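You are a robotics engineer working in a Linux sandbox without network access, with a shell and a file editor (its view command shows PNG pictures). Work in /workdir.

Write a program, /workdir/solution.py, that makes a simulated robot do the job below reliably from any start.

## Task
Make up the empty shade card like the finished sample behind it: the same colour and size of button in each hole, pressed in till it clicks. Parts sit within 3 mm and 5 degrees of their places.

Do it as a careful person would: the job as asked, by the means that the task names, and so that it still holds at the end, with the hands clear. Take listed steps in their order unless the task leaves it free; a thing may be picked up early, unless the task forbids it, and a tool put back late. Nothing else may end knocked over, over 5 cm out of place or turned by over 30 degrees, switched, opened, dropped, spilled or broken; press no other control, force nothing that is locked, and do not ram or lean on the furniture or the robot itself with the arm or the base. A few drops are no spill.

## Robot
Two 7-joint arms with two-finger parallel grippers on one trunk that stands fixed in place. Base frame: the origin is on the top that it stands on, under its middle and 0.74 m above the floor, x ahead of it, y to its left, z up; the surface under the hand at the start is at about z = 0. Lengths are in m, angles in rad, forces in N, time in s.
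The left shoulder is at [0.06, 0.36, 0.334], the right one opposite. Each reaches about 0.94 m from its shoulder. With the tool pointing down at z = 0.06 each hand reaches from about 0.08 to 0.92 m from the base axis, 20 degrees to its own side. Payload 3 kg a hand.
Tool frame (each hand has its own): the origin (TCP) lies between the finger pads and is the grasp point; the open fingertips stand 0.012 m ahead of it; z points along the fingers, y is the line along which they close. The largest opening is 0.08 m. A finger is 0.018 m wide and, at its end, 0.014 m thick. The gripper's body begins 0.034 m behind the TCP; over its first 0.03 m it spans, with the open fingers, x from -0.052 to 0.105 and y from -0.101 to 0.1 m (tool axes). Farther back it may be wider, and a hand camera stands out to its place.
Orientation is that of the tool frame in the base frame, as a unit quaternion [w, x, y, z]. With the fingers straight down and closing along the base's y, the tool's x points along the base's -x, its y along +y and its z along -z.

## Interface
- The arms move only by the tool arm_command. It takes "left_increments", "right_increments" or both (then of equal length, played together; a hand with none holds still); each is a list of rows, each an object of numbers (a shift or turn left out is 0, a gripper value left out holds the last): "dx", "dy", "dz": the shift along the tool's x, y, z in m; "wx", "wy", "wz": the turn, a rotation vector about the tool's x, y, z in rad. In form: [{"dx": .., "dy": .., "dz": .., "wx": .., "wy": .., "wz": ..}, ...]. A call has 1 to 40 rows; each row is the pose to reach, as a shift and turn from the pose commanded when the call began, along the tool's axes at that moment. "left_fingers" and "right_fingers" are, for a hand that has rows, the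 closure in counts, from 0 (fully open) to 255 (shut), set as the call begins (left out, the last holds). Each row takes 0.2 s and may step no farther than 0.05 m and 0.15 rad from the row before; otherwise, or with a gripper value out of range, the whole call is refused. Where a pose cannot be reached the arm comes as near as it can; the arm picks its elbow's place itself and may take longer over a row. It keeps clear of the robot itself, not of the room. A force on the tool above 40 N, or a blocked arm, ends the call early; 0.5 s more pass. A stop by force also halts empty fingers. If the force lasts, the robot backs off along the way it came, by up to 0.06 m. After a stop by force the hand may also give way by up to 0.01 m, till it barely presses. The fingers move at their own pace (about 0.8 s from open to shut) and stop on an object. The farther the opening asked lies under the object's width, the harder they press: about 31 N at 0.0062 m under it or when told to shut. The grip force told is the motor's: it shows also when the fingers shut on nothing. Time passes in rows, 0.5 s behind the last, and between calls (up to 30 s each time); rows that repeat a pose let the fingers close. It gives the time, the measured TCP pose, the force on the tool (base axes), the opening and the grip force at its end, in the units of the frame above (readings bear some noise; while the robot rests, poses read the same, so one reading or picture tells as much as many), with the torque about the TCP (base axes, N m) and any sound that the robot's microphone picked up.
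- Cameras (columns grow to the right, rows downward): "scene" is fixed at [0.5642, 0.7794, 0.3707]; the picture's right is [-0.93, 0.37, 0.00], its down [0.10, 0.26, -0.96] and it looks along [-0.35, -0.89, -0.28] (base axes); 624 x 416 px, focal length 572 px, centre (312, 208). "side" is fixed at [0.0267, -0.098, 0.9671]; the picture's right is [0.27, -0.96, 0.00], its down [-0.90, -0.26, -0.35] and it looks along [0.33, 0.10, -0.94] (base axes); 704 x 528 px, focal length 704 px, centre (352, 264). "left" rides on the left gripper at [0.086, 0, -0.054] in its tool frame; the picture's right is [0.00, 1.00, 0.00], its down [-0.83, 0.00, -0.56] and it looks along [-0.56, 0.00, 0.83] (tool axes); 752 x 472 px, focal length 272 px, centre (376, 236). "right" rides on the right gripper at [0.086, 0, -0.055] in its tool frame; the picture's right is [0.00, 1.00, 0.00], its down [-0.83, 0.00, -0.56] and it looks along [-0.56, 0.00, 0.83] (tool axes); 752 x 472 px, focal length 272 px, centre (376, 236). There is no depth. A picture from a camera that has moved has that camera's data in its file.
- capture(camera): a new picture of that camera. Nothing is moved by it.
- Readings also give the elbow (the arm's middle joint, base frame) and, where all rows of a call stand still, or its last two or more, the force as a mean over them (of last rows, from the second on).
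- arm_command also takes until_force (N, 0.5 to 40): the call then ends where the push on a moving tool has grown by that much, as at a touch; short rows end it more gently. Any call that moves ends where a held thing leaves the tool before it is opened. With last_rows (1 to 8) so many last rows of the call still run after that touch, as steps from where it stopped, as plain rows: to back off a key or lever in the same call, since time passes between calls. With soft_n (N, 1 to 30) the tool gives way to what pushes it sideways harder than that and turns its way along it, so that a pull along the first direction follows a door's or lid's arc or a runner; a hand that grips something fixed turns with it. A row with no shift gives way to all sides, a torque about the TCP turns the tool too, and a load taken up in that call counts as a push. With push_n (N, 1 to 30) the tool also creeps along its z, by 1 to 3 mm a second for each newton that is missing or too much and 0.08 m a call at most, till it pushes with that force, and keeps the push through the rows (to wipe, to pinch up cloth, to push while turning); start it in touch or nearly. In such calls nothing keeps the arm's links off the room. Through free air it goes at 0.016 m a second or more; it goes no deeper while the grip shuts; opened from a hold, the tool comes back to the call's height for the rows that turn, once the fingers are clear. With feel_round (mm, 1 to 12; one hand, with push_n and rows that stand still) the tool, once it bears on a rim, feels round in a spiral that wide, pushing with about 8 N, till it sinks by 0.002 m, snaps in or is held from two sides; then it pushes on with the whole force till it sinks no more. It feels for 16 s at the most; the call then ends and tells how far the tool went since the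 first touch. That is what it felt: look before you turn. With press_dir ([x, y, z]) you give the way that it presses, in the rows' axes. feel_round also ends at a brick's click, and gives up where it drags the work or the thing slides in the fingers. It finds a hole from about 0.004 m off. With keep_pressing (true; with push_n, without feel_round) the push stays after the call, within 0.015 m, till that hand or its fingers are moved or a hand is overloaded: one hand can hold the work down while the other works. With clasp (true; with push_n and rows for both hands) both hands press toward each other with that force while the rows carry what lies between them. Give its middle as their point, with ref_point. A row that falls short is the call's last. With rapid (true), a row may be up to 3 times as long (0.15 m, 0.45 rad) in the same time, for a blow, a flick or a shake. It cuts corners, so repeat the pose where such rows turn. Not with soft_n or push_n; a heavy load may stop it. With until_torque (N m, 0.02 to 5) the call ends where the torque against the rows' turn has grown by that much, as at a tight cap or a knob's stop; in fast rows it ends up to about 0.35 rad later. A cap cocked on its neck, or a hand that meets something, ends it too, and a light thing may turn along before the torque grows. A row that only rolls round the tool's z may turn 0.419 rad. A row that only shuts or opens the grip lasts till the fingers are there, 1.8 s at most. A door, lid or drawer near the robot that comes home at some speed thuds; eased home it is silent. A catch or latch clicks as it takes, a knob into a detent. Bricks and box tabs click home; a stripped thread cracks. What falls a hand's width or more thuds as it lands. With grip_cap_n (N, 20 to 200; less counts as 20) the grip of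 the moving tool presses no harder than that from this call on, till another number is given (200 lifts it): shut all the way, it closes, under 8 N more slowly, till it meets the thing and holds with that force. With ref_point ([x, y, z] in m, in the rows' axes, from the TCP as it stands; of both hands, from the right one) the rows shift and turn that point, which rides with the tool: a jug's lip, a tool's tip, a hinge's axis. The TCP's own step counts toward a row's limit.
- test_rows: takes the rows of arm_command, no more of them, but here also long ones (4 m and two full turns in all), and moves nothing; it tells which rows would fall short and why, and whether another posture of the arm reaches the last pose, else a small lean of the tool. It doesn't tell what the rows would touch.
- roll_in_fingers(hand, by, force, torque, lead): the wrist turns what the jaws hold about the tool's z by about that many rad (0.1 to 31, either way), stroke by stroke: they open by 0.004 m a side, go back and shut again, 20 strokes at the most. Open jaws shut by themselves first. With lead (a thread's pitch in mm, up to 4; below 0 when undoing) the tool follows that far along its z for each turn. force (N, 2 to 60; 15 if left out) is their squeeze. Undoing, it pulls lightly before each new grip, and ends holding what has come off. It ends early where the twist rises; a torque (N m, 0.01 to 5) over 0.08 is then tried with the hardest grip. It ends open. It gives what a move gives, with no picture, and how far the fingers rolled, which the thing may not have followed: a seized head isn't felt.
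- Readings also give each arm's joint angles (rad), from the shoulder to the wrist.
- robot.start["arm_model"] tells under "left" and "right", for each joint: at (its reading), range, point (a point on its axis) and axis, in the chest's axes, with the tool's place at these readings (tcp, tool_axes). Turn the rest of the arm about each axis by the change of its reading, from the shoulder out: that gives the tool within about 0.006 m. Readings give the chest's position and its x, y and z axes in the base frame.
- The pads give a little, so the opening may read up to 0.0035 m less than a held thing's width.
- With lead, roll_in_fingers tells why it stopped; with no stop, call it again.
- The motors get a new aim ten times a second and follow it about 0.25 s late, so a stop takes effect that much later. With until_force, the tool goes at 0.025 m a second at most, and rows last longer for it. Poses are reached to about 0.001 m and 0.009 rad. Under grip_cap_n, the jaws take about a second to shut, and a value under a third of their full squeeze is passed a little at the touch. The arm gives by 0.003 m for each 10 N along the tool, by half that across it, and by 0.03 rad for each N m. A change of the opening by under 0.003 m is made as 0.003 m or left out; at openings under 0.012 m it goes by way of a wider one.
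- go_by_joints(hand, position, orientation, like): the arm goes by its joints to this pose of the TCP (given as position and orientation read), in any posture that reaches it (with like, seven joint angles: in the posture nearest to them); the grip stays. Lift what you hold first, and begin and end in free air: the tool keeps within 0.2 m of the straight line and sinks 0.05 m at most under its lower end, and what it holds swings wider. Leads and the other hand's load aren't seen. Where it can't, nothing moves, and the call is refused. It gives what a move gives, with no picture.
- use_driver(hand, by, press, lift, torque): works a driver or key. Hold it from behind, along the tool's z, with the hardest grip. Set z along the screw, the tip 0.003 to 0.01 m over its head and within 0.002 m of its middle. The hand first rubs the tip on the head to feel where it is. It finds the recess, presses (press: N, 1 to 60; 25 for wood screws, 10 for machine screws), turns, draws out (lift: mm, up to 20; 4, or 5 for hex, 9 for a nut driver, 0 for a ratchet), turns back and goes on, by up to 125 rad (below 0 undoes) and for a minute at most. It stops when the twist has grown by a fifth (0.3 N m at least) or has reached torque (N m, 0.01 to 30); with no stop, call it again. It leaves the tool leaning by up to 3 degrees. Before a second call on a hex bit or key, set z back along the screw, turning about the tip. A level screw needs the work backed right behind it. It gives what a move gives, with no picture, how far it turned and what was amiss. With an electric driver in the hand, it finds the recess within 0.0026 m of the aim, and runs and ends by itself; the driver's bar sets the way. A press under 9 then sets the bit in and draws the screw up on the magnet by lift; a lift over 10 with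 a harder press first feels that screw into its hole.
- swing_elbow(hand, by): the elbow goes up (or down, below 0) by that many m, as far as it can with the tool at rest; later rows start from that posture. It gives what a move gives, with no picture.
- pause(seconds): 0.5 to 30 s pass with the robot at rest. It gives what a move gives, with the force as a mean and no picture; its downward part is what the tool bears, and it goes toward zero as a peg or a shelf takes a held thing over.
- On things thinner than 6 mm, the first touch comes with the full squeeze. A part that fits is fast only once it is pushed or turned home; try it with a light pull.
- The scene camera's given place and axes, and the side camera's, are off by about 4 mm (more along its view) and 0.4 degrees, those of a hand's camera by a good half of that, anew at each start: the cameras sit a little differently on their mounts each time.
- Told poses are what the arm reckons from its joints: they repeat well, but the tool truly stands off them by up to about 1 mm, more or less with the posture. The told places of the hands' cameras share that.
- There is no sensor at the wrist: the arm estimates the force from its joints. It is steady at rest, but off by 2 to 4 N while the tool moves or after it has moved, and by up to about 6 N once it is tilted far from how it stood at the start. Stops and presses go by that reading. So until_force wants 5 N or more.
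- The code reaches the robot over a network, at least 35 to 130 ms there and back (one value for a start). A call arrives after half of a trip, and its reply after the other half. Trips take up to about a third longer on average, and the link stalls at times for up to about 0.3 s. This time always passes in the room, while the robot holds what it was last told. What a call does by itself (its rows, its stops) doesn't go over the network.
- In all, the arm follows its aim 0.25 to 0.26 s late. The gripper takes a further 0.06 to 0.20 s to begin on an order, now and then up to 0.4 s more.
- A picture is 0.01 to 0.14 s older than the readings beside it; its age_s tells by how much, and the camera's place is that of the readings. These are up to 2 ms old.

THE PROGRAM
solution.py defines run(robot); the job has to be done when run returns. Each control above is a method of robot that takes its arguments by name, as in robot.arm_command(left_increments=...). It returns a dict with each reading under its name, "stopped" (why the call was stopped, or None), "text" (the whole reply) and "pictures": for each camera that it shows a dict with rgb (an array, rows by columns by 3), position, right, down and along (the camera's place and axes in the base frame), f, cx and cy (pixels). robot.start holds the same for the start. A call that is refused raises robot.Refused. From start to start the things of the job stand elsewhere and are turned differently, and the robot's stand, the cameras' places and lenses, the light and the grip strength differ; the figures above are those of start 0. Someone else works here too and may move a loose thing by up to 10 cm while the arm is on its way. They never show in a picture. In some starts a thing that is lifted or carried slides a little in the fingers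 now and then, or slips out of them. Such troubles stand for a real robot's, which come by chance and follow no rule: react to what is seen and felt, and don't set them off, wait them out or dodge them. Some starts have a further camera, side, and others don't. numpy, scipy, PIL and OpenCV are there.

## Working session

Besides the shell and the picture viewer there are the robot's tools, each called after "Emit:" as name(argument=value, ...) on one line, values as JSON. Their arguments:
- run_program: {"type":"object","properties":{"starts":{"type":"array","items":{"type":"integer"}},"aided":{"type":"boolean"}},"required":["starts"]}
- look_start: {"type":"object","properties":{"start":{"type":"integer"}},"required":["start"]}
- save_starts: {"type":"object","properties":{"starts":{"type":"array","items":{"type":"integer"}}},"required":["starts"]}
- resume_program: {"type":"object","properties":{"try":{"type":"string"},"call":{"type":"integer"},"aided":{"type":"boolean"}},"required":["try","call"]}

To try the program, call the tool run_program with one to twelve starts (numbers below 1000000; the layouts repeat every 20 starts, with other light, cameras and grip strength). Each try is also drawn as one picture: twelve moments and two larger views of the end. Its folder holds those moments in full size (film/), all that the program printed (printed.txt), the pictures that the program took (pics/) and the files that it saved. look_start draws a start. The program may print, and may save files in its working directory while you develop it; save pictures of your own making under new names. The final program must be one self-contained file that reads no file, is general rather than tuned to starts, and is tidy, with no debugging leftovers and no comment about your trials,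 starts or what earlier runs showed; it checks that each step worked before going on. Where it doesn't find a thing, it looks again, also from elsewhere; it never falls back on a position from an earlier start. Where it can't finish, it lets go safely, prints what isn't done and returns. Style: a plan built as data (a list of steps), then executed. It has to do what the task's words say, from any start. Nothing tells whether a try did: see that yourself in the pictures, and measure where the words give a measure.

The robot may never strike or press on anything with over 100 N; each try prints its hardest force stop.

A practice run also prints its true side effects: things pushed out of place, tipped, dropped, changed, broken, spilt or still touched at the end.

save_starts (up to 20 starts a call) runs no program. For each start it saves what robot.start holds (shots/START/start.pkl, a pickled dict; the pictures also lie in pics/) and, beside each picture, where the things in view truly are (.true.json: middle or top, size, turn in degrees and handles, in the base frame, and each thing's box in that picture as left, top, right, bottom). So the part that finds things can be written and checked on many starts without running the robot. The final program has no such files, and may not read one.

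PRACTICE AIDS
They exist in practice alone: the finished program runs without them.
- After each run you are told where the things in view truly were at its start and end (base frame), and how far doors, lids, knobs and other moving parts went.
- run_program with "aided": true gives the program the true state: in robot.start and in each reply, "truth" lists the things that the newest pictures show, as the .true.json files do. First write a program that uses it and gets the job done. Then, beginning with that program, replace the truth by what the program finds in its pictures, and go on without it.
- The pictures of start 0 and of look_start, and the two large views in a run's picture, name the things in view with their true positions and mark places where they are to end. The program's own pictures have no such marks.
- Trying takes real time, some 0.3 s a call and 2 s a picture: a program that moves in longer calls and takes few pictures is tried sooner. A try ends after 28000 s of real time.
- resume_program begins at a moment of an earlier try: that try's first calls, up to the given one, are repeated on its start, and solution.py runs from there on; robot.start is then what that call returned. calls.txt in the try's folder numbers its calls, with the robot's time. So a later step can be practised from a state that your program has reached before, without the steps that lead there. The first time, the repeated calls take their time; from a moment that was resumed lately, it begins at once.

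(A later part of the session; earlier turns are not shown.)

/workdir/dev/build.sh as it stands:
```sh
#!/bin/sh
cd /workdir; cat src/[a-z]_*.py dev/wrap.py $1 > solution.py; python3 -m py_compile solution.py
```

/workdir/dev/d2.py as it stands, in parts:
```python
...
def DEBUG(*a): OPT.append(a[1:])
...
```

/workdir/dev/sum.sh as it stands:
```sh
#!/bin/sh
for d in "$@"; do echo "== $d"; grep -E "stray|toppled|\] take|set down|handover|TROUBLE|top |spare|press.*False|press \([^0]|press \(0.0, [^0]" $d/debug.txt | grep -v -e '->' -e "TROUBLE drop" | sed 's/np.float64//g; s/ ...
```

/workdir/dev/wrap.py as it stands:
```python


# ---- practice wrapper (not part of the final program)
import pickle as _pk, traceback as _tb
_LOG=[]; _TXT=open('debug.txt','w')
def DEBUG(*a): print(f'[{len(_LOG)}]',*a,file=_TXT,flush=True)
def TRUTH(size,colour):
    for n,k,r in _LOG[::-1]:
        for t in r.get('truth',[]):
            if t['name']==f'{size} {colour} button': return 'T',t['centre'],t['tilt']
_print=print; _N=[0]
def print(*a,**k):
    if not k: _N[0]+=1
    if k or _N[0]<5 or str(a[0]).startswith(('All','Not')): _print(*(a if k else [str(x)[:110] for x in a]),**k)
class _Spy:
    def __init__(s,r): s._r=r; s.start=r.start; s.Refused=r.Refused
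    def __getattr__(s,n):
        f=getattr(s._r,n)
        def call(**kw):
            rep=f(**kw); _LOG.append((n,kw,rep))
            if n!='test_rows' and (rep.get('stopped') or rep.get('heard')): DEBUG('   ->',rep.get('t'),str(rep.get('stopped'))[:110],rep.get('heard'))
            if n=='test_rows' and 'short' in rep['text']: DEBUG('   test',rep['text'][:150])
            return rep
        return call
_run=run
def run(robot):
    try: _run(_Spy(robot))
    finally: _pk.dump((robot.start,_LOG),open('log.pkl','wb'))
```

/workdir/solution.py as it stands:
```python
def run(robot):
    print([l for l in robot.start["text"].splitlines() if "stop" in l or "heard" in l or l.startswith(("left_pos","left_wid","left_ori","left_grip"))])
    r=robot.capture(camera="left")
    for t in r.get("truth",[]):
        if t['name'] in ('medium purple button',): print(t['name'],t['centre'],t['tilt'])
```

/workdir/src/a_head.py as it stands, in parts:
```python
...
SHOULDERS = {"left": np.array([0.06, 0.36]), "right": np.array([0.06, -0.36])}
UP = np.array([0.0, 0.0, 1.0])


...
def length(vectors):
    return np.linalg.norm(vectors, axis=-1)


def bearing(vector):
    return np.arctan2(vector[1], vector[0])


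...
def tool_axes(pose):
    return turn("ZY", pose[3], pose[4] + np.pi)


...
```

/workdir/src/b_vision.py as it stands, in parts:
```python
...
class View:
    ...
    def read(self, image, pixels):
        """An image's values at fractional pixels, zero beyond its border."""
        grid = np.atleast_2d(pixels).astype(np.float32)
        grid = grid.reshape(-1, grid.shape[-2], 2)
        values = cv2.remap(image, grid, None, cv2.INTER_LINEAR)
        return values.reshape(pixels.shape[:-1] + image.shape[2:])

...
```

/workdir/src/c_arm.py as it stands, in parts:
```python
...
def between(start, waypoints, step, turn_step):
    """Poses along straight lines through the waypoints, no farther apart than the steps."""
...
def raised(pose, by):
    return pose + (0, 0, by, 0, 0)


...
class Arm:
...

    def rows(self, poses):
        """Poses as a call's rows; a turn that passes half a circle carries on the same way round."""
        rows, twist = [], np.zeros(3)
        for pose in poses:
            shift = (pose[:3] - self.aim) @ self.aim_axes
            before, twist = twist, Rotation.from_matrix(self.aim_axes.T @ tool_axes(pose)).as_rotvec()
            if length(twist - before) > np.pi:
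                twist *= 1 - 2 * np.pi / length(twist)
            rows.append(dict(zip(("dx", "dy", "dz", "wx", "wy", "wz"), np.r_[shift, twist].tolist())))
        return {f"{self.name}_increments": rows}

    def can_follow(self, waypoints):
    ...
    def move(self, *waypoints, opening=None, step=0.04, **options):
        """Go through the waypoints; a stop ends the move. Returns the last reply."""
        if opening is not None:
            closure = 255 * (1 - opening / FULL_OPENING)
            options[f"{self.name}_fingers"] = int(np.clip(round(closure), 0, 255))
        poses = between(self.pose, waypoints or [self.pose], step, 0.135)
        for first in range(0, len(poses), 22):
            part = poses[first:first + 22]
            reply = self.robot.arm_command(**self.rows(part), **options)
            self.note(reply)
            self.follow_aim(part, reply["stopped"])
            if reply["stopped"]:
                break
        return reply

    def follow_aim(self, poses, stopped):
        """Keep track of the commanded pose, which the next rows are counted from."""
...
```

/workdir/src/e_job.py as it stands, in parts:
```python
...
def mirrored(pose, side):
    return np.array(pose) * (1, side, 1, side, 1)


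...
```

```bash
cd /workdir && python3 - <<'E'
import glob
old='''    def rows(self, poses):
        """Poses as a call's rows; a turn that passes half a circle carries on the same way round."""
        rows, twist = [], np.zeros(3)
        for pose in poses:
            shift = (pose[:3] - self.aim) @ self.aim_axes
            before, twist = twist, Rotation.from_matrix(self.aim_axes.T @ tool_axes(pose)).as_rotvec()
            if length(twist - before) > np.pi:
                twist *= 1 - 2 * np.pi / length(twist)
            rows.append(dict(zip(("dx", "dy", "dz", "wx", "wy", "wz"), np.r_[shift, twist].tolist())))
        return {f"{self.name}_increments": rows}
'''
new='''    def rows(self, poses, longest=(np.inf, np.inf)):
        """Poses as a call's rows; a turn that passes half a circle carries on the same way round.

        A stop may have left the hand off its pose, so the first row is split where it is too long.
        """
        rows, twist = [], np.zeros(3)
        for pose in poses:
            shift = (pose[:3] - self.aim) @ self.aim_axes
            before, twist = twist, Rotation.from_matrix(self.aim_axes.T @ tool_axes(pose)).as_rotvec()
            if length(twist - before) > np.pi:
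                twist *= 1 - 2 * np.pi / length(twist)
            rows.append(np.r_[shift, twist])
        rows[:1] = between(np.zeros(6), rows[:1], *longest)
        return {f"{self.name}_increments": [dict(zip(ROW_KEYS, row.tolist())) for row in rows]}
'''
n=0
for f in glob.glob('src/*.py'):
    s=open(f).read(); t=s.replace(old,new)
    t=t.replace("self.robot.arm_command(**self.rows(part), **options)","self.robot.arm_command(**self.rows(part, LONGEST_ROW), **options)")
    t=t.replace('''UP = np.array([0.0, 0.0, 1.0])
''','''ROW_KEYS, LONGEST_ROW = ("dx", "dy", "dz", "wx", "wy", "wz"), (0.048, 0.145)
UP = np.array([0.0, 0.0, 1.0])
''')
    if t!=s: open(f,'w').write(t); n+=1
print(n)
E
cat > dev/x_slip.py <<'E'
_move=Arm.move; _rng=[None]
def _slip_move(self,*waypoints,opening=None,step=0.04,**options):
    poses=between(self.pose,waypoints or [self.pose],step,0.135)
    if self.load and _rng[0] is None: _rng[0]=np.random.default_rng(int(abs(self.mount[0])*1e8))
    rng=_rng[0]
    if self.load and not options and opening is None and len(poses)>4 and rng.random()<(0.25 if self.pose[2]<.1 else 0):
        start=self.pose
        k=int(rng.integers(1,len(poses)-2))
        _move(self,*poses[:k])
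        rest=poses[k:k+3]; rest[-1]=rest[-2]+(rest[-1]-rest[-2])*rng.random()
        _move(self,*rest,opening=self.opening+.006)
        reply=_move(self,opening=0.0)
        self.pose=start; self.follow_aim(poses,True)
        DEBUG('FORCED SLIP',self.load.size,self.load.colour,np.round(self.pose,2))
        return dict(reply,stopped='the held thing left the tool')
    return _move(self,*waypoints,opening=opening,step=step,**options)
Arm.move=_slip_move
E
sh dev/build.sh dev/x_slip.py; grep -c LONGEST_ROW solution.py
```

```text
2
2
```

Emit:
run_program(starts=[6046,7001,7002,7003,7005,7009], aided=true)

```text
start 6046: the program ran to its end; ended at 432 s after 799 calls; force stops 0; side effects: none; picture: runs/042_start6046/film.png
truly, at the start (base frame, m): empty shade card middle [0.298, -0.038, 0.007], turned -91.0 degrees; large teal button middle [0.295, 0.223, 0.014], turned 79.0 degrees; medium orange button middle [0.35, 0.212, 0.014], turned 79.0 degrees; large purple button middle [0.405, 0.201, 0.014], turned 79.0 degrees; small purple button middle [0.46, 0.191, 0.014], turned 79.0 degrees; medium pink button middle [0.284, 0.166, 0.014], turned 79.0 degrees; large pink button middle [0.394, 0.144, 0.014], turned 79.0 degrees; medium purple button middle [0.449, 0.134, 0.014], turned 79.0 degrees; medium teal button middle [0.157, -0.214, 0.014], turned 99.0 degrees; small pink button middle [0.323, -0.189, 0.014], turned 99.0 degrees; small teal button middle [0.166, -0.271, 0.014], turned 99.0 degrees; large orange button middle [0.221, -0.263, 0.014], turned 99.0 degrees; small orange button middle [0.276, -0.254, 0.014], turned 99.0 degrees; finished sample card middle [0.566, -0.108, 0.091], turned -97.0 degrees; orange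 button pot middle [0.455, -0.39, 0.021], turned -90.0 degrees; teal button pot middle [0.37, -0.39, 0.021], turned -90.0 degrees
truly, at the end (base frame, m): empty shade card middle [0.298, -0.04, 0.007], turned -91.0 degrees; large teal button middle [0.234, -0.021, 0.016], turned 44.0 degrees; medium orange button middle [0.28, -0.117, 0.016], turned 86.0 degrees; large purple button middle [0.233, -0.069, 0.016], turned 10.0 degrees; small purple button middle [0.327, -0.07, 0.016], turned 43.0 degrees; medium pink button middle [0.282, 0.027, 0.016], turned 67.0 degrees; large pink button middle [0.235, 0.027, 0.016], turned 50.0 degrees; medium purple button middle [0.28, -0.069, 0.016], turned 55.0 degrees; medium teal button middle [0.281, -0.021, 0.016], turned 171.0 degrees; small pink button middle [0.329, 0.026, 0.016], turned 113.0 degrees; small teal button middle [0.328, -0.022, 0.016], turned 167.0 degrees; large orange button middle [0.233, -0.117, 0.016], turned -170.0 degrees; small orange button middle [0.327, -0.118, 0.016], turned 108.0 degrees
fill: the button slipped out of the fingers
fill: the button slipped out of the fingers
fill: the button slipped out of the fingers
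fill: the button slipped out of the fingers
All twelve buttons clicked home.

start 7001: the program ran to its end; ended at 583 s after 609 calls; force stops 1, the hardest at 40 N; side effects: none; picture: runs/042_start7001/film.png
truly, at the start (base frame, m): empty shade card middle [0.287, -0.004, 0.007], turned -79.0 degrees; large teal button middle [0.255, 0.248, 0.014], turned 91.0 degrees; medium orange button middle [0.311, 0.25, 0.014], turned 91.0 degrees; large purple button middle [0.367, 0.251, 0.014], turned 91.0 degrees; small purple button middle [0.423, 0.252, 0.014], turned 91.0 degrees; medium pink button middle [0.256, 0.19, 0.014], turned 91.0 degrees; large pink button middle [0.368, 0.193, 0.014], turned 91.0 degrees; medium purple button middle [0.424, 0.194, 0.014], turned 91.0 degrees; medium teal button middle [0.24, -0.176, 0.014], turned 87.0 degrees; small pink button middle [0.408, -0.184, 0.014], turned 87.0 degrees; small teal button middle [0.238, -0.234, 0.014], turned 87.0 degrees; large orange button middle [0.294, -0.237, 0.014], turned 87.0 degrees; small orange button middle [0.35, -0.239, 0.014], turned 87.0 degrees; finished sample card middle [0.581, 0.061, 0.091], turned -64.0 degrees; button block middle [0.34, 0.221, 0.006], turned -89.0 degrees; medium black button middle [0.312, 0.192, 0.014], turned 91.0 degrees
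truly, at the end (base frame, m): empty shade card middle [0.287, -0.004, 0.007], turned -79.0 degrees; large teal button middle [0.221, 0.001, 0.016], turned 59.0 degrees; medium orange button middle [0.286, -0.084, 0.016], turned 52.0 degrees; large purple button middle [0.23, -0.046, 0.016], turned -54.0 degrees; small purple button middle [0.323, -0.028, 0.016], turned 52.0 degrees; medium pink button middle [0.258, 0.057, 0.016], turned 85.0 degrees; large pink button middle [0.212, 0.048, 0.016], turned 82.0 degrees; medium purple button middle [0.277, -0.037, 0.016], turned 54.0 degrees; medium teal button middle [0.267, 0.01, 0.016], turned 99.0 degrees; small pink button middle [0.304, 0.067, 0.016], turned 94.0 degrees; small teal button middle [0.313, 0.019, 0.016], turned 133.0 degrees; large orange button middle [0.24, -0.093, 0.016], turned 119.0 degrees; small orange button middle [0.332, -0.075, 0.016], turned 93.0 degrees
fill: the button slipped out of the fingers
fill: the button slipped out of the fingers
fill: there is no room to grip the large orange button
fill: the large orange button is not in sight
All twelve buttons clicked home.

start 7002: the program ran to its end; ended at 384 s after 330 calls; force stops 0; side effects: none; picture: runs/042_start7002/film.png
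truly, at the start (base frame, m): empty shade card middle [0.269, -0.046, 0.007], turned -165.0 degrees; large teal button middle [0.271, 0.262, 0.014], turned 65.0 degrees; medium orange button middle [0.322, 0.238, 0.014], turned 65.0 degrees; large purple button middle [0.373, 0.214, 0.014], turned 65.0 degrees; small purple button middle [0.423, 0.19, 0.014], turned 65.0 degrees; medium pink button middle [0.247, 0.209, 0.014], turned 65.0 degrees; large pink button middle [0.348, 0.161, 0.014], turned 65.0 degrees; medium purple button middle [0.398, 0.138, 0.014], turned 65.0 degrees; medium teal button middle [0.246, -0.239, 0.014], turned 86.0 degrees; small pink button middle [0.413, -0.251, 0.014], turned 86.0 degrees; small teal button middle [0.242, -0.297, 0.014], turned 86.0 degrees; large orange button middle [0.297, -0.301, 0.014], turned 86.0 degrees; small orange button middle [0.353, -0.305, 0.014], turned 86.0 degrees; finished sample card middle [0.571, -0.012, 0.091], turned -80.0 degrees; small black button middle [0.357, -0.247, 0.014], turned 86.0 degrees; orange button pot middle [0.455, -0.39, 0.021], turned -90.0 degrees
truly, at the end (base frame, m): empty shade card middle [0.217, -0.089, 0.007], turned -166.0 degrees; large teal button middle [0.219, -0.022, 0.016], turned 122.0 degrees; medium orange button middle [0.137, -0.091, 0.016], turned -112.0 degrees; large purple button middle [0.173, -0.034, 0.016], turned -97.0 degrees; small purple button middle [0.195, -0.125, 0.016], turned 14.0 degrees; medium pink button middle [0.277, -0.056, 0.016], turned 38.0 degrees; large pink button middle [0.266, -0.011, 0.016], turned 38.0 degrees; medium purple button middle [0.184, -0.079, 0.016], turned 32.0 degrees; medium teal button middle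 [0.231, -0.068, 0.016], turned 101.0 degrees; small pink button middle [0.289, -0.102, 0.016], turned 82.0 degrees; small teal button middle [0.242, -0.113, 0.016], turned 168.0 degrees; large orange button middle [0.126, -0.045, 0.016], turned -41.0 degrees; small orange button middle [0.149, -0.137, 0.016], turned 72.0 degrees
calibrate: the card's eyelets are not where they were expected
fill: the button slipped out of the fingers
fill: the button slipped out of the fingers
fill: the right hand did not arrive: stopped in row 2 (right hand): the force on the tool changed by as much a
All twelve buttons clicked home.

start 7003: the program ran to its end; ended at 431 s after 422 calls; force stops 1, the hardest at 40 N; side effects: none; picture: runs/042_start7003/film.png
truly, at the start (base frame, m): empty shade card middle [0.315, -0.052, 0.007], turned 98.0 degrees; large teal button middle [0.214, 0.2, 0.014], turned 82.0 degrees; medium orange button middle [0.269, 0.192, 0.014], turned 82.0 degrees; large purple button middle [0.325, 0.184, 0.014], turned 82.0 degrees; small purple button middle [0.38, 0.176, 0.014], turned 82.0 degrees; medium pink button middle [0.206, 0.142, 0.014], turned 82.0 degrees; large pink button middle [0.317, 0.127, 0.014], turned 82.0 degrees; medium purple button middle [0.372, 0.119, 0.014], turned 82.0 degrees; medium teal button middle [0.346, -0.236, 0.014], turned 85.0 degrees; small pink button middle [0.513, -0.252, 0.014], turned 85.0 degrees; small teal button middle [0.341, -0.294, 0.014], turned 85.0 degrees; large orange button middle [0.396, -0.299, 0.014], turned 85.0 degrees; small orange button middle [0.452, -0.304, 0.014], turned 85.0 degrees; finished sample card middle [0.571, -0.051, 0.091], turned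 -90.0 degrees; orange button pot middle [0.455, -0.39, 0.021], turned -90.0 degrees; small black button middle [0.457, -0.246, 0.014], turned 85.0 degrees
truly, at the end (base frame, m): empty shade card middle [0.316, -0.052, 0.007], turned 98.0 degrees; large teal button middle [0.382, -0.061, 0.016], turned 31.0 degrees; medium orange button middle [0.322, 0.028, 0.016], turned 68.0 degrees; large purple button middle [0.375, -0.014, 0.016], turned 66.0 degrees; small purple button middle [0.282, -0.026, 0.016], turned 51.0 degrees; medium pink button middle [0.342, -0.115, 0.016], turned 49.0 degrees; large pink button middle [0.388, -0.109, 0.016], turned -176.0 degrees; medium purple button middle [0.329, -0.02, 0.016], turned 74.0 degrees; medium teal button middle [0.335, -0.068, 0.016], turned 91.0 degrees; small pink button middle [0.295, -0.121, 0.016], turned 50.0 degrees; small teal button middle [0.289, -0.074, 0.016], turned 88.0 degrees; large orange button middle [0.369, 0.034, 0.016], turned 109.0 degrees; small orange button middle [0.276, 0.021, 0.016], turned 120.0 degrees
fill: the button slipped out of the fingers
fill: the button slipped out of the fingers
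fill: the button slipped out of the fingers
fill: the button slipped out of the fingers
All twelve buttons clicked home.

start 7005: the program ran to its end; ended at 449 s after 465 calls; force stops 0; side effects: none; picture: runs/042_start7005/film.png
truly, at the start (base frame, m): empty shade card middle [0.263, -0.071, 0.007], turned -90.0 degrees; large teal button middle [0.143, 0.151, 0.014], turned 101.0 degrees; medium orange button middle [0.198, 0.162, 0.014], turned 101.0 degrees; large purple button middle [0.253, 0.172, 0.014], turned 101.0 degrees; small purple button middle [0.308, 0.183, 0.014], turned 101.0 degrees; medium pink button middle [0.154, 0.094, 0.014], turned 101.0 degrees; large pink button middle [0.264, 0.116, 0.014], turned 101.0 degrees; medium purple button middle [0.319, 0.126, 0.014], turned 101.0 degrees; medium teal button middle [0.266, -0.245, 0.014], turned 96.0 degrees; small pink button middle [0.433, -0.226, 0.014], turned 96.0 degrees; small teal button middle [0.273, -0.303, 0.014], turned 96.0 degrees; large orange button middle [0.329, -0.296, 0.014], turned 96.0 degrees; small orange button middle [0.384, -0.29, 0.014], turned 96.0 degrees; finished sample card middle [0.529, -0.058, 0.091], turned -97.0 degrees; orange button pot middle [0.405, -0.39, 0.021], turned -90.0 degrees; small black button middle [0.378, -0.233, 0.014], turned 96.0 degrees
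truly, at the end (base frame, m): empty shade card middle [0.264, -0.071, 0.007], turned -90.0 degrees; large teal button middle [0.2, -0.053, 0.016], turned 129.0 degrees; medium orange button middle [0.247, -0.149, 0.016], turned 74.0 degrees; large purple button middle [0.2, -0.101, 0.016], turned 84.0 degrees; small purple button middle [0.294, -0.101, 0.016], turned 74.0 degrees; medium pink button middle [0.247, -0.005, 0.016], turned -174.0 degrees; large pink button middle [0.2, -0.005, 0.016], turned 108.0 degrees; medium purple button middle [0.247, -0.101, 0.016], turned 75.0 degrees; medium teal button middle [0.666, 0.453, 0.009], turned 123.0 degrees; small pink button middle [0.294, -0.005, 0.016], turned 135.0 degrees; small teal button middle [0.294, -0.053, 0.016], turned 146.0 degrees; large orange button middle [0.2, -0.149, 0.016], turned 90.0 degrees; small orange button middle [0.294, -0.149, 0.016], turned 94.0 degrees
fill: the button slipped out of the fingers
fill: the button slipped out of the fingers
fill: the button slipped out of the fingers
fill: the button slipped out of the fingers
Not pressed in: the medium teal button

start 7009: the program ran to its end; ended at 355 s after 317 calls; force stops 0; side effects: none; picture: runs/042_start7009/film.png
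truly, at the start (base frame, m): empty shade card middle [0.28, -0.011, 0.007], turned 93.0 degrees; large teal button middle [0.173, 0.206, 0.014], turned 88.0 degrees; medium orange button middle [0.229, 0.204, 0.014], turned 88.0 degrees; large purple button middle [0.285, 0.202, 0.014], turned 88.0 degrees; small purple button middle [0.341, 0.2, 0.014], turned 88.0 degrees; medium pink button middle [0.171, 0.148, 0.014], turned 88.0 degrees; large pink button middle [0.283, 0.144, 0.014], turned 88.0 degrees; medium purple button middle [0.339, 0.142, 0.014], turned 88.0 degrees; medium teal button middle [0.151, -0.178, 0.014], turned 78.0 degrees; small pink button middle [0.315, -0.213, 0.014], turned 78.0 degrees; small teal button middle [0.139, -0.235, 0.014], turned 78.0 degrees; large orange button middle [0.193, -0.247, 0.014], turned 78.0 degrees; small orange button middle [0.248, -0.258, 0.014], turned 78.0 degrees; leaflet middle [0.579, -0.53, 0.133], turned -90.0 degrees; finished sample card middle [0.533, -0.025, 0.091], turned -93.0 degrees; orange button pot middle [0.405, -0.34, 0.021], turned -90.0 degrees
truly, at the end (base frame, m): empty shade card middle [0.28, -0.013, 0.007], turned 92.0 degrees; large teal button middle [0.345, -0.028, 0.016], turned 7.0 degrees; medium orange button middle [0.294, 0.066, 0.016], turned 50.0 degrees; large purple button middle [0.343, 0.02, 0.016], turned 74.0 degrees; small purple button middle [0.249, 0.016, 0.016], turned 56.0 degrees; medium pink button middle [0.3, -0.078, 0.016], turned 42.0 degrees; large pink button middle [0.347, -0.076, 0.016], turned 92.0 degrees; medium purple button middle [0.296, 0.018, 0.016], turned 78.0 degrees; medium teal button middle [0.298, -0.03, 0.016], turned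 152.0 degrees; small pink button middle [0.253, -0.08, 0.016], turned 88.0 degrees; small teal button middle [0.251, -0.032, 0.016], turned 130.0 degrees; large orange button middle [0.341, 0.068, 0.016], turned 161.0 degrees; small orange button middle [0.247, 0.064, 0.016], turned 128.0 degrees
fill: the button slipped out of the fingers
fill: the button slipped out of the fingers
fill: the button slipped out of the fingers
fill: the button slipped out of the fingers
All twelve buttons clicked home.
```

```bash
cd /workdir && for d in runs/042_*; do echo "== $d slips $(grep -c 'FORCED SLIP' $d/debug.txt)"; grep TROUBLE $d/debug.txt | sed 's/^\[[0-9]*\]//' | cut -c1-110 | sort | uniq -c; grep "40 N" $d/debug.txt | cut -c1-50; done; echo; grep -E "FORCED|stray|toppled|take|set down|TROUBLE|handover" runs/042_start7005/debug.txt | sed 's/np.float64//g; s/array//' | cut -c1-150 | head -40
```

```text
== runs/042_start6046 slips 6
      6  TROUBLE the button slipped out of the fingers
      2  TROUBLE the left hand finds no clear way
      6  TROUBLE the orange button is out of reach
== runs/042_start7001 slips 5
      5  TROUBLE the button slipped out of the fingers
      1  TROUBLE the large orange button is not in sight
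      1  TROUBLE the left hand did not arrive: fell short
      3  TROUBLE the left hand did not arrive: stopped in row 1 (left hand): the force on the tool changed by as much 
      1  TROUBLE the left hand finds no clear way
      1  TROUBLE the orange button is no longer where it was
      3  TROUBLE there is no room to grip the large orange button
[428]    -> 424.5 stopped in row 7 (right hand): t
== runs/042_start7002 slips 2
      2  TROUBLE the button slipped out of the fingers
      1  TROUBLE the card's eyelets are not where they were expected
      1  TROUBLE the right hand did not arrive: stopped in row 2 (right hand): the force on the tool changed by as muc
== runs/042_start7003 slips 8
      8  TROUBLE the button slipped out of the fingers
      2  TROUBLE the pink button is out of reach
[416]    -> 423.4 stopped in row 1 (right hand): t
== runs/042_start7005 slips 5
      5  TROUBLE the button slipped out of the fingers
      8  TROUBLE the medium teal button is not in sight
== runs/042_start7009 slips 3
      4  TROUBLE the button slipped out of the fingers

[39] STEP take_stock ()
[94] FORCED SLIP medium teal [ 0.25 -0.13  0.06 -1.13  0.  ]
[94] TROUBLE the button slipped out of the fingers
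[110] stray [ 0.264 -0.237  0.024] None ('T', [0.281, -0.253, 0.021], 180)
[126] stray [ 0.28  -0.254  0.018] (([ 0.2812, -0.253 ,  0.0218]), 174, (0.38), (0.0219)) ('T', [0.281, -0.253, 0.021], 180)
[131] take 0.004 42.1
[135] FORCED SLIP medium teal [ 0.33 -0.1   0.14 -0.71  0.18]
[135] TROUBLE the button slipped out of the fingers
[150] stray [ 0.291 -0.18   0.02 ] (([ 0.2921, -0.1798,  0.0237]), 168, (2.73), (0.0223)) ('T', [0.291, -0.179, 0.023], 180)
[155] take 0.0044 41.8
[159] FORCED SLIP medium teal [ 0.34 -0.03  0.16 -0.58  0.21]
[159] TROUBLE the button slipped out of the fingers
[174] stray [ 0.317 -0.1    0.03 ] (([ 0.3175, -0.0985,  0.0246]), 166, (-3.04), (0.0225)) ('T', [0.317, -0.098, 0.023], 180)
[179] take 0.0045 41.4
[183] FORCED SLIP medium teal [ 0.39  0.09  0.23 -0.12  0.37]
[183] TROUBLE the button slipped out of the fingers
[201] TROUBLE the medium teal button is not in sight
[219] TROUBLE the medium teal button is not in sight
[242] FORCED SLIP small teal [ 0.29 -0.06  0.06 -1.06  0.  ]
[242] TROUBLE the button slipped out of the fingers
[257] stray [ 0.287 -0.121  0.024] (([ 0.2879, -0.1216,  0.0217]), 5, (2.2), (0.0178)) ('T', [0.288, -0.121, 0.023], 0)
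[370] TROUBLE the medium teal button is not in sight
[388] TROUBLE the medium teal button is not in sight
[406] TROUBLE the medium teal button is not in sight
[424] TROUBLE the medium teal button is not in sight
[442] TROUBLE the medium teal button is not in sight
[460] TROUBLE the medium teal button is not in sight
```

```bash
cd /workdir && for s in 6046 7001 7003; do echo == $s; grep -E "FORCED|stray|toppled|\] take|set down|TROUBLE|handover|drag" runs/042_start$s/debug.txt | grep -v "slipped out" | sed 's/np.float64//g; s/array//' | cut -c1-130 | awk '{k=$2 $3; if(!(k==p && $2=="toppled")) print; p=k}' | head -48; done | cut -c1-125
```

```text
== 6046
[68] FORCED SLIP large teal [ 0.25  0.03  0.06 -1.05  0.  ]
[83] stray [0.266 0.104 0.01 ] (([0.267 , 0.1046, 0.0082]), 5, (1.7), (0.0276)) ('T', [0.267, 0.105, 0.009], 0)
[93] FORCED SLIP large teal [ 0.25  0.05  0.06 -1.01  0.  ]
[108] stray [0.267 0.105 0.01 ] (([0.2677, 0.1056, 0.0074]), 4, (1.77), (0.0278)) ('T', [0.267, 0.106, 0.009], 0)
[118] FORCED SLIP large teal [ 0.26  0.06  0.06 -0.95  0.  ]
[133] stray [0.268 0.106 0.012] (([0.2685, 0.1066, 0.008 ]), 5, (1.98), (0.0278)) ('T', [0.268, 0.107, 0.009], 0)
[156] FORCED SLIP large purple [ 0.27 -0.02  0.06 -0.99  0.  ]
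[163] TROUBLE the left hand finds no clear way
[178] stray [0.308 0.061 0.022] (([0.3098, 0.0608, 0.0221]), 30, (2.7), (0.0278)) ('T', [0.309, 0.061, 0.022], 30)
[180] toppled left 0.8 [ 0.31  0.06  0.03 -0.44 -0.3 ] 0.23 True
[183] take 0.0265 43.7
[210] FORCED SLIP large purple [ 0.33  0.01  0.14 -0.44 -0.3 ]
[225] stray [0.31  0.054 0.028] (([0.3115, 0.0528, 0.022 ]), 29, (2.7), (0.0278)) ('T', [0.311, 0.053, 0.022], 30)
[227] toppled left 0.7 [ 0.31  0.05  0.03 -0.44 -0.3 ] 0.23 True
[230] take 0.0265 44.4
[279] TROUBLE the left hand finds no clear way
[281] set down [ 0.54  0.23  0.02 -0.26  0.23] 0.0
[299] stray [0.54  0.231 0.01 ] (([0.54 , 0.231, 0.008]), 4, (3.06), (0.0278)) ('T', [0.539, 0.231, 0.009], 0)
[384] TROUBLE the orange button is out of reach
[432] TROUBLE the orange button is out of reach
[480] TROUBLE the orange button is out of reach
[528] TROUBLE the orange button is out of reach
[576] TROUBLE the orange button is out of reach
[624] TROUBLE the orange button is out of reach
[675] FORCED SLIP medium orange [ 0.31  0.02  0.06 -0.84  0.  ]
[690] stray [0.324 0.083 0.012] (([0.3244, 0.0829, 0.0078]), 10, (2.26), (0.0229)) ('T', [0.324, 0.083, 0.009], 0)
[750] drag ('large', 'spare') [ 0.212 -0.206  0.012] [0.048 0.013] [0.049 0.013]
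[775] drag ('large', 'spare') [ 0.261 -0.192  0.012] [-0.049 -0.013] [-0.048 -0.012]
== 7001
[62] FORCED SLIP large purple [ 0.32  0.14  0.06 -0.62  0.  ]
[77] stray [0.351 0.22  0.024] (([0.351 , 0.2201, 0.0201]), 28, (1.23), (0.0279)) ('T', [0.351, 0.22, 0.02], 30)
[79] toppled left 1.8 [0.35 0.23 0.03 1.23 0.6 ] 0.07 True
[82] take 0.0266 33.4
[99] FORCED SLIP large orange [ 0.25 -0.1   0.06 -1.2   0.  ]
[114] stray [ 0.266 -0.167  0.024] None ('T', [0.265, -0.168, 0.02], 30)
[114] stray [ 0.248 -0.532  0.012] None ('T', [0.265, -0.168, 0.02], 30)
[129] stray [ 0.263 -0.176  0.012] (([ 0.2652, -0.1676,  0.017 ]), 40, (1.6), (0.0305)) ('T', [0.265, -0.168, 0.02], 30)
[129] TROUBLE there is no room to grip the large orange button
[144] stray [ 0.265 -0.167  0.02 ] None ('T', [0.265, -0.168, 0.02], 30)
[144] stray [ 0.248 -0.534  0.01 ] None ('T', [0.265, -0.168, 0.02], 30)
[156] TROUBLE the large orange button is not in sight
[171] stray [ 0.265 -0.167  0.022] (([ 0.265 , -0.1645,  0.0194]), 137, (-1.68), (0.0311)) ('T', [0.265, -0.168, 0.02], 30)
[171] TROUBLE there is no room to grip the large orange button
[186] stray [ 0.265 -0.167  0.02 ] (([ 0.2648, -0.1646,  0.0196]), 135, (-1.61), (0.0314)) ('T', [0.265, -0.168, 0.02], 30)
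[186] TROUBLE there is no room to grip the large orange button
[201] stray [ 0.266 -0.166  0.026] (([ 0.2649, -0.1677,  0.0152]), 14, (1.52), (0.03)) ('T', [0.265, -0.168, 0.02], 30)
[207] TROUBLE the orange button is no longer where it was
[212] TROUBLE the left hand did not arrive: stopped in row 1 (left hand): the force on the tool changed by as much as was ask
[229] stray [ 0.241 -0.175  0.018] (([ 0.2404, -0.1752,  0.0129]), 3, (1.39), (0.0229)) ('T', [0.24, -0.176, 0.014], 0)
[234] TROUBLE the left hand did not arrive: stopped in row 1 (left hand): the force on the tool changed by as much as was ask
[251] stray [ 0.241 -0.174  0.018] (([ 0.2406, -0.1745,  0.013 ]), 2, (1.54), (0.0229)) ('T', [0.24, -0.175, 0.014], 0)
[256] TROUBLE the left hand did not arrive: stopped in row 1 (left hand): the force on the tool changed by as much as was ask
[273] stray [ 0.24  -0.174  0.016] (([ 0.2407, -0.1739,  0.0129]), 4, (1.28), (0.023)) ('T', [0.24, -0.174, 0.014], 0)
[283] FORCED SLIP medium teal [ 0.26 -0.07  0.06 -1.12  0.  ]
[299] stray [ 0.242 -0.169  0.024] (([ 0.2419, -0.1691,  0.0198]), 4, (1.63), (0.0232)) ('T', [0.241, -0.17, 0.021], 0)
[403] FORCED SLIP large teal [0.24 0.16 0.06 1.61 0.  ]
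[418] stray [0.258 0.225 0.024] (([0.2577, 0.2268, 0.0207]), 30, (-1.48), (0.0278)) ('T', [0.258, 0.225, 0.021], 30)
[420] toppled right 1.3 [ 0.26  0.22  0.03  1.67 -0.3 ] 0.23 True
[423] take 0.0269 33.8
[465] stray [ 0.266 -0.142  0.004] (([ 0.2671, -0.134 ,  0.0109]), 169, (-2.52), (0.0275)) ('T', [0.267, -0.136, 0.009], 180)
[470] take 0.0042 33.5
[474] FORCED SLIP large orange [ 0.28 -0.13  0.08  1.61  0.03]
[489] stray [ 0.268 -0.134  0.008] (([ 0.2676, -0.1344,  0.0114]), 167, (-1.86), (0.0276)) ('T', [0.267, -0.136, 0.009], 180)
[494] take 0.0045 33.3
[501] handover 0.0262 [ 0.4 -0.1 -0.5]
[511] TROUBLE the left hand did not arrive: fell short
[560] TROUBLE the left hand finds no clear way
[562] set down [0.51 0.38 0.02 0.04 0.  ] 0.0
[577] stray [ 0.248 -0.532  0.012] None ('T', [0.509, 0.38, 0.009], 0)
[589] stray [0.51  0.381 0.01 ] (([0.5094, 0.3801, 0.0078]), 4, (2.76), (0.0278)) ('T', [0.509, 0.38, 0.009], 0)
== 7003
[64] FORCED SLIP large pink [ 0.38 -0.08  0.06 -0.67  0.  ]
[79] stray [ 0.36  -0.018  0.022] (([ 0.3604, -0.0192,  0.0213]), 4, (2.03), (0.0281)) ('T', [0.361, -0.019, 0.023], 0)
[89] FORCED SLIP large pink [ 0.37 -0.05  0.06 -0.82  0.  ]
[104] stray [ 0.355 -0.025  0.026] (([ 0.3563, -0.0232,  0.0223]), 28, (-2.47), (0.0278)) ('T', [0.357, -0.023, 0.022], 30)
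[106] toppled left 1.1 [ 0.35 -0.03  0.03 -2.47  0.6 ] 0.07 True
[109] take 0.0268 27.7
[113] FORCED SLIP large pink [ 0.37 -0.06  0.06 -1.74  0.4 ]
[128] stray [ 0.363 -0.049  0.022] (([ 0.363 , -0.0475,  0.0232]), 28, (-1.74), (0.0277)) ('T', [0.364, -0.048, 0.023], 30)
[130] toppled left 0.8 [ 0.36 -0.05  0.03 -1.74  0.6 ] 0.07 True
[133] take 0.0266 27.5
[273] FORCED SLIP small pink [ 0.33 -0.14  0.06  0.82  0.  ]
[288] stray [ 0.4   -0.185  0.008] (([ 0.3997, -0.1851,  0.0075]), 6, (-2.62), (0.0181)) ('T', [0.399, -0.184, 0.009], 0)
[298] FORCED SLIP small pink [ 0.36 -0.16  0.06  0.71  0.  ]
[313] stray [ 0.401 -0.185  0.006] (([ 0.4004, -0.1855,  0.0079]), 4, (-2.71), (0.0181)) ('T', [0.4, -0.185, 0.009], 0)
[323] FORCED SLIP small pink [ 0.35 -0.15  0.06  0.71  0.  ]
[338] stray [ 0.401 -0.186  0.008] (([ 0.4008, -0.186 ,  0.0078]), 6, (-2.79), (0.0181)) ('T', [0.401, -0.185, 0.009], 0)
[348] FORCED SLIP small pink [ 0.3  -0.13  0.06  0.79  0.  ]
[363] stray [ 0.371 -0.167  0.012] (([ 0.3715, -0.1674,  0.0078]), 5, (-2.02), (0.0186)) ('T', [0.371, -0.167, 0.009], 0)
[363] TROUBLE the pink button is out of reach
[363] TROUBLE the pink button is out of reach
[389] FORCED SLIP small pink [ 0.29 -0.13  0.06  0.91 -0.2 ]
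[404] stray [ 0.314 -0.14   0.024] (([ 0.3139, -0.1395,  0.0217]), 9, (-2.93), (0.0181)) ('T', [0.314, -0.139, 0.023], 0)
```

```bash
cd /workdir && python3 - <<'E'
import pickle,numpy as np
for f,idx in (('042_start6046',[156,157,158,160,161,163,230,231,255,256,279,335,336,360,361,384,385,624,625,626]),('042_start7001',[509,510,511,512,535,536,537,560])):
    start,log=pickle.load(open(f'runs/{f}/log.pkl','rb'))
    print(f)
    for i in idx:
        name,kw,rep=log[i-1]
        if name=='capture': continue
        h='left' if 'left_increments' in kw else 'right'
        if name=='test_rows': print(i,h,len(kw[h+'_increments']),rep['text'][:230].replace('\n',' '))
        else: print(i,h,rep[h+'_position'],rep[h+'_joint angles'],rep[h+'_elbow'])
E
```

```text
042_start6046
156 left [0.2687, -0.0153, 0.0611] [2.754, -1.023, -1.876, 2.485, -1.431, 0.967, 0.93] [0.351, 0.394, 0.477]
157 left 3 left hand would fall short: row 2, 3 (row 2: joint 1 at its end (1 is at the shoulder); short by 0.076 m and 0.297 rad; another posture of the arm reaches the last pose)
158 left 5 left hand would fall short: row 4, 5 (row 4: joint 1 at its end (1 is at the shoulder); short by 0.028 m and 0.0 rad; another posture of the arm reaches the last pose)
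160 left [0.3299, 0.001, 0.1499] [2.508, -0.974, -1.62, 2.464, -1.201, 1.089, 0.724] [0.3211, 0.4499, 0.5079]
161 left 3 left hand would fall short: row 2, 3 (row 2: joint 1 at its end (1 is at the shoulder); short by 0.046 m and 0.262 rad; another posture of the arm reaches the last pose)
163 left 5 left hand would fall short: row 4, 5 (row 4: joint 1 at its end (1 is at the shoulder); short by 0.028 m and 0.0 rad; another posture of the arm reaches the last pose)
230 left [0.3083, 0.0543, 0.0333] [2.45, -1.173, -1.922, 2.676, -2.042, 1.066, 1.677] [0.3419, 0.493, 0.43]
231 left 5 left hand would fall short: row 4, 5 (row 4: joint 1, 2 at its end (1 is at the shoulder); short by 0.016 m and 0.087 rad; another posture of the arm reaches the last pose)
255 left [0.3299, -0.0004, 0.1501] [2.449, -1.131, -1.574, 2.59, -1.653, 1.169, 1.534] [0.3328, 0.479, 0.468]
256 left 3 left hand would fall short: row 2, 3 (row 2: joint 1, 2 at its end (1 is at the shoulder); short by 0.02 m and 0.122 rad; another posture of the arm reaches the last pose)
279 left 5 left hand would fall short: row 4, 5 (row 4: joint 1, 2 at its end (1 is at the shoulder); short by 0.061 m and 0.0 rad; another posture of the arm reaches the last pose)
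335 left 8 left hand would fall short: row 6, 7, 8 (row 6: joint 1 at its end (1 is at the shoulder); short by 0.056 m and 0.611 rad; another posture of the arm reaches the last pose)
336 left [0.3304, -0.0002, 0.1499] [2.512, -1.417, -1.541, 2.44, -1.45, 1.471, 0.623] [0.3611, 0.477, 0.3851]
360 left 6 left hand would fall short: row 4, 5, 6 (row 4: joint 1 at its end (1 is at the shoulder); short by 0.056 m and 0.611 rad; another posture of the arm reaches the last pose)
361 left 3 left hand would fall short: row 1, 2, 3 (row 1: joint 1, 2 at its end (1 is at the shoulder); short by 0.01 m and 0.035 rad; another posture of the arm reaches the last pose)
384 left 5 left hand would fall short: row 3, 4, 5 (row 3: joint 1 at its end (1 is at the shoulder); short by 0.025 m and 0.244 rad; another posture of the arm reaches the last pose)
385 left 3 left hand would fall short: row 1, 2, 3 (row 1: joint 1 at its end (1 is at the shoulder); short by 0.036 m and 0.175 rad; another posture of the arm reaches the last pose)
624 left 5 left hand would fall short: row 3, 4, 5 (row 3: joint 1 at its end (1 is at the shoulder); short by 0.025 m and 0.244 rad; another posture of the arm reaches the last pose)
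625 left 2 left hand would fall short: row 1, 2 (row 1: the arm would meet the robot's body; short by 0.012 m and 0.035 rad; another posture of the arm reaches the last pose)
626 left 4 left hand would fall short: row 3 (row 3: the arm would meet the robot's body; short by 0.025 m and 0.0 rad; another posture of the arm reaches the last pose)
042_start7001
510 left [0.2414, -0.09, 0.062] [2.857, -1.721, -1.686, 2.316, -1.761, 1.585, 1.302] [0.3809, 0.3691, 0.2772]
511 left [0.2406, -0.0893, 0.0521] [2.854, -1.723, -1.71, 2.314, -1.777, 1.567, 1.295] [0.3811, 0.3702, 0.275]
512 left 2 left hand would fall short: row 1, 2 (row 1: joint 1, 2 at its end (1 is at the shoulder); short by 0.007 m and 0.0 rad; another posture of the arm reaches the last pose)
535 left 4 left hand would fall short: row 3, 4 (row 3: joint 1, 2 at its end (1 is at the shoulder); short by 0.006 m and 0.0 rad; another posture of the arm reaches the last pose)
536 left [0.3253, -0.0056, 0.1502] [2.532, -1.368, -1.552, 2.433, -1.421, 1.431, 1.077] [0.3611, 0.469, 0.399]
537 left 2 left hand would fall short: row 1, 2 (row 1: joint 1, 2 at its end (1 is at the shoulder); short by 0.004 m and 0.0 rad; another posture of the arm reaches the last pose)
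560 left 4 left hand would fall short: row 3, 4 (row 3: joint 1, 2 at its end (1 is at the shoulder); short by 0.004 m and 0.0 rad; another posture of the arm reaches the last pose)
```

```bash
cd /workdir && python3 - <<'E'
import pickle,glob,numpy as np
for f in sorted(glob.glob('runs/02[468]_*/log.pkl'))+sorted(glob.glob('runs/042_*/log.pkl')):
    start,log=pickle.load(open(f,'rb'))
    out=f[5:-8]
    for h in ('left','right'):
        Q=np.array([r[h+'_joint angles']+[r[h+'_elbow'][2]] for n,k,r in log if n=='arm_command' and h+'_increments' in k])
        out+=f" | {h[0]} q1 {Q[:,0].min():.1f}..{Q[:,0].max():.1f} q3 {Q[:,2].min():.1f}..{Q[:,2].max():.1f} ez {Q[:,7].min():.2f}"
    print(out,'| short',sum('another posture' in r['text'] for n,k,r in log if n=='test_rows'))
print(start['arm_model']['left'])
start,log=pickle.load(open('runs/042_start6046/log.pkl','rb'))
for i,(n,k,r) in enumerate(log[:160]):
    if n=='arm_command' and 'left_increments' in k and len(k['left_increments'])>5 and not k.get('until_force'): print(i+1,np.round(r['left_position'],2),np.round(r['left_joint angles'][:3],1),round(r['left_elbow'][2],2))
E
```

```text
024_start300 | l q1 -0.1..0.8 q3 -0.1..0.8 ez 0.46 | r q1 -0.4..0.6 q3 -0.0..1.0 ez 0.46 | short 0
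024_start301 | l q1 -0.1..2.0 q3 -1.1..0.8 ez 0.47 | r q1 -0.4..0.6 q3 -0.0..0.9 ez 0.47 | short 0
024_start302 | l q1 -0.5..0.9 q3 -0.2..1.5 ez 0.43 | r q1 -2.0..0.3 q3 -0.0..2.6 ez 0.47 | short 75
024_start303 | l q1 -0.1..0.8 q3 -0.1..0.7 ez 0.39 | r q1 -0.5..0.6 q3 -0.0..1.0 ez 0.51 | short 0
024_start304 | l q1 -0.0..0.8 q3 -0.1..0.7 ez 0.43 | r q1 -0.6..0.6 q3 -0.0..1.0 ez 0.50 | short 0
024_start305 | l q1 0.2..2.1 q3 -0.8..0.7 ez 0.44 | r q1 -0.4..2.3 q3 -2.6..1.0 ez 0.52 | short 0
024_start306 | l q1 0.1..1.0 q3 -0.2..0.7 ez 0.48 | r q1 -0.4..0.6 q3 -0.0..1.0 ez 0.49 | short 30
024_start307 | l q1 0.1..1.3 q3 -0.3..0.8 ez 0.45 | r q1 -0.3..0.3 q3 -0.1..0.9 ez 0.63 | short 18
024_start308 | l q1 0.0..2.0 q3 -1.0..0.8 ez 0.49 | r q1 -0.2..1.3 q3 -0.3..0.8 ez 0.46 | short 0
024_start309 | l q1 0.5..2.3 q3 -1.3..0.3 ez 0.50 | r q1 -0.2..0.8 q3 -0.1..0.7 ez 0.51 | short 0
026_start310 | l q1 0.1..2.4 q3 -1.2..0.7 ez 0.48 | r q1 -0.1..0.8 q3 -0.1..0.8 ez 0.51 | short 0
026_start311 | l q1 -0.1..0.8 q3 -0.2..0.8 ez 0.46 | r q1 -0.2..0.5 q3 -0.1..0.8 ez 0.63 | short 0
026_start312 | l q1 0.0..2.7 q3 -2.6..0.7 ez 0.43 | r q1 -0.4..0.7 q3 -0.1..0.9 ez 0.47 | short 0
026_start313 | l q1 -0.1..0.8 q3 -0.2..0.7 ez 0.45 | r q1 -0.5..0.6 q3 -0.0..1.1 ez 0.49 | short 0
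026_start314 | l q1 -0.1..0.8 q3 -0.1..0.8 ez 0.40 | r q1 -0.4..0.7 q3 -0.1..1.0 ez 0.49 | short 0
026_start315 | l q1 0.2..2.3 q3 -1.2..0.6 ez 0.47 | r q1 -0.4..0.3 q3 0.0..1.0 ez 0.63 | short 0
026_start316 | l q1 0.1..2.7 q3 -2.6..0.6 ez 0.40 | r q1 -0.5..0.6 q3 -0.0..1.1 ez 0.50 | short 0
026_start317 | l q1 0.0..0.8 q3 -0.1..0.8 ez 0.40 | r q1 -1.9..0.2 q3 -0.0..2.5 ez 0.50 | short 0
026_start318 | l q1 -0.1..0.9 q3 -0.1..0.9 ez 0.43 | r q1 -0.3..0.2 q3 -0.0..0.9 ez 0.62 | short 0
026_start319 | l q1 -0.1..0.8 q3 -0.1..0.7 ez 0.39 | r q1 -0.4..0.6 q3 -0.1..0.9 ez 0.51 | short 0
028_start4020 | l q1 -0.0..0.8 q3 -0.1..0.9 ez 0.45 | r q1 -0.2..0.8 q3 -0.1..0.9 ez 0.48 | short 0
028_start4030 | l q1 0.0..2.3 q3 -1.1..0.7 ez 0.45 | r q1 -0.3..0.8 q3 -0.1..0.9 ez 0.51 | short 0
028_start4031 | l q1 -0.1..0.8 q3 -0.2..0.8 ez 0.46 | r q1 0.7..1.4 q3 -0.7..-0.2 ez 0.61 | short 0
028_start4032 | l q1 -0.2..1.8 q3 -0.9..0.8 ez 0.44 | r q1 0.0..0.9 q3 -0.1..0.7 ez 0.49 | short 0
028_start4033 | l q1 0.0..0.9 q3 -0.2..0.7 ez 0.46 | r q1 -0.1..0.9 q3 -0.1..0.9 ez 0.52 | short 0
028_start4034 | l q1 -0.0..0.8 q3 -0.2..0.6 ez 0.40 | r q1 -0.7..0.8 q3 -0.0..1.4 ez 0.50 | short 0
028_start4035 | l q1 0.1..2.2 q3 -1.1..0.7 ez 0.47 | r q1 -0.5..0.4 q3 -0.0..1.1 ez 0.63 | short 0
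028_start4036 | l q1 0.1..2.6 q3 -2.6..0.6 ez 0.38 | r q1 0.0..1.0 q3 -0.2..0.7 ez 0.52 | short 0
042_start6046 | l q1 0.1..2.9 q3 -2.2..0.7 ez 0.33 | r q1 -0.3..0.4 q3 -0.1..0.9 ez 0.63 | short 392
042_start7001 | l q1 -0.8..2.9 q3 -1.9..1.0 ez 0.28 | r q1 -0.6..0.8 q3 -0.0..0.9 ez 0.49 | short 48
042_start7002 | l q1 -0.2..0.9 q3 -0.1..1.0 ez 0.43 | r q1 -0.7..0.7 q3 -0.0..1.6 ez 0.46 | short 0
042_start7003 | l q1 0.2..0.9 q3 -0.3..0.4 ez 0.42 | r q1 -0.4..0.8 q3 -0.2..0.8 ez 0.53 | short 0
042_start7005 | l q1 0.1..2.0 q3 -1.0..0.7 ez 0.44 | r q1 -0.6..2.5 q3 -2.0..1.3 ez 0.53 | short 0
042_start7009 | l q1 0.2..2.3 q3 -1.3..0.6 ez 0.50 | r q1 -0.0..0.9 q3 -0.1..0.8 ez 0.53 | short 0
{'at': [0.32027, -0.16109, 0.1021, 2.27957, 0.01902, 1.02206, 0.41068], 'range': [[-2.86234, 2.86234], [-1.72788, 1.72788], [-2.86234, 2.86234], [0.10472, 3.03687], [-2.86234, 2.86234], [-0.57596, 3.12414], [-3.64774, 2.07694]], 'point': [[0.06, 0.36, 0.0], [0.06, 0.36, 0.0], [0.0119, 0.376, 0.3119], [0.0861, 0.3425, 0.3251], [0.4253, 0.1929, 0.1953], [0.4253, 0.1929, 0.1953], [0.506, 0.1577, 0.0883]], 'axis': [[0.0, 0.0, -1.0], [0.3149, 0.9491, 0.0], [0.1522, -0.0505, -0.9871], [0.4087, 0.9125, 0.0163], [-0.7822, 0.341, 0.5214], [0.3996, 0.9167, 0.0001], [-0.0003, 0.0, 1.0]], 'slides': [False, False, False, False, False, False, False], 'tcp': [0.506, 0.1577, -0.0117], 'tool_axes': [[-1.0, 0.0004, -0.0003], [0.0005, 1.0, 0.0], [0.0003, 0.0, -1.0]]}
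1 [0.42 0.38 0.56] [ 0.1 -0.6 -0.1] 0.64
29 [0.4  0.13 0.26] [ 0.3 -0.1  0.2] 0.66
32 [ 0.28 -0.06  0.1 ] [0.7 0.3 0.4] 0.62
35 [ 0.28 -0.06  0.07] [0.6 0.4 0.4] 0.6
38 [ 0.28 -0.06  0.1 ] [0.3 0.3 0.7] 0.61
41 [ 0.4  -0.13  0.26] [0.4 0.4 0.5] 0.59
47 [0.39 0.14 0.06] [0.2 0.2 0.3] 0.62
53 [0.24 0.03 0.06] [0.5 0.2 0.5] 0.63
60 [0.29 0.22 0.06] [ 2.   0.2 -1.2] 0.64
70 [0.4  0.13 0.26] [ 2.3  0.4 -1.9] 0.64
76 [0.33 0.12 0.07] [ 2.   0.3 -1. ] 0.62
95 [0.4  0.13 0.26] [ 2.4  0.3 -1.9] 0.64
101 [0.32 0.12 0.07] [ 1.9  0.2 -0.9] 0.63
120 [0.4  0.13 0.26] [ 1.8 -0.4 -1.2] 0.64
126 [0.33 0.12 0.07] [ 2.8 -0.2 -2.2] 0.63
141 [ 0.23 -0.02  0.06] [ 2.9 -0.9 -1.9] 0.52
148 [0.41 0.2  0.06] [ 2.  -0.9 -1.9] 0.51
154 [0.32 0.07 0.06] [ 2.5 -1.  -1.9] 0.49
```

```bash
cd /workdir && cat > dev/x_unwind.py <<'E'
def run(robot):
    arm=Arm(robot,'left',[])
    def show(tag,r): print(tag,r['t'],r['left_position'],r['left_orientation'],r['left_joint angles'],r['left_elbow'][2],r['stopped'],flush=True)
    show('start',robot.start)
    arm.pose[3]=bearing(arm.axes[:,1])-np.pi/2
    goal=raised(mirrored(OVERVIEWS[0],1),0.04)
    show('moved',arm.move(goal))
    r=robot.swing_elbow(hand='left',by=0.3); show('swung',r); print(r['text'].splitlines()[-1][:200],flush=True)
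    x,y,z,w=Rotation.from_matrix(tool_axes(goal)).as_quat()
    r=robot.go_by_joints(hand='left',position=goal[:3].tolist(),orientation=[w,x,y,z],like=[0.32,-0.16,0.1,2.28,0.02,1.02,0.41]); show('joints',r); print(r['text'].splitlines()[-1][:300],flush=True)
    show('still',robot.arm_command(left_increments=[{}]))
E
sh dev/build.sh dev/x_unwind.py
```

```text
(no output)
```

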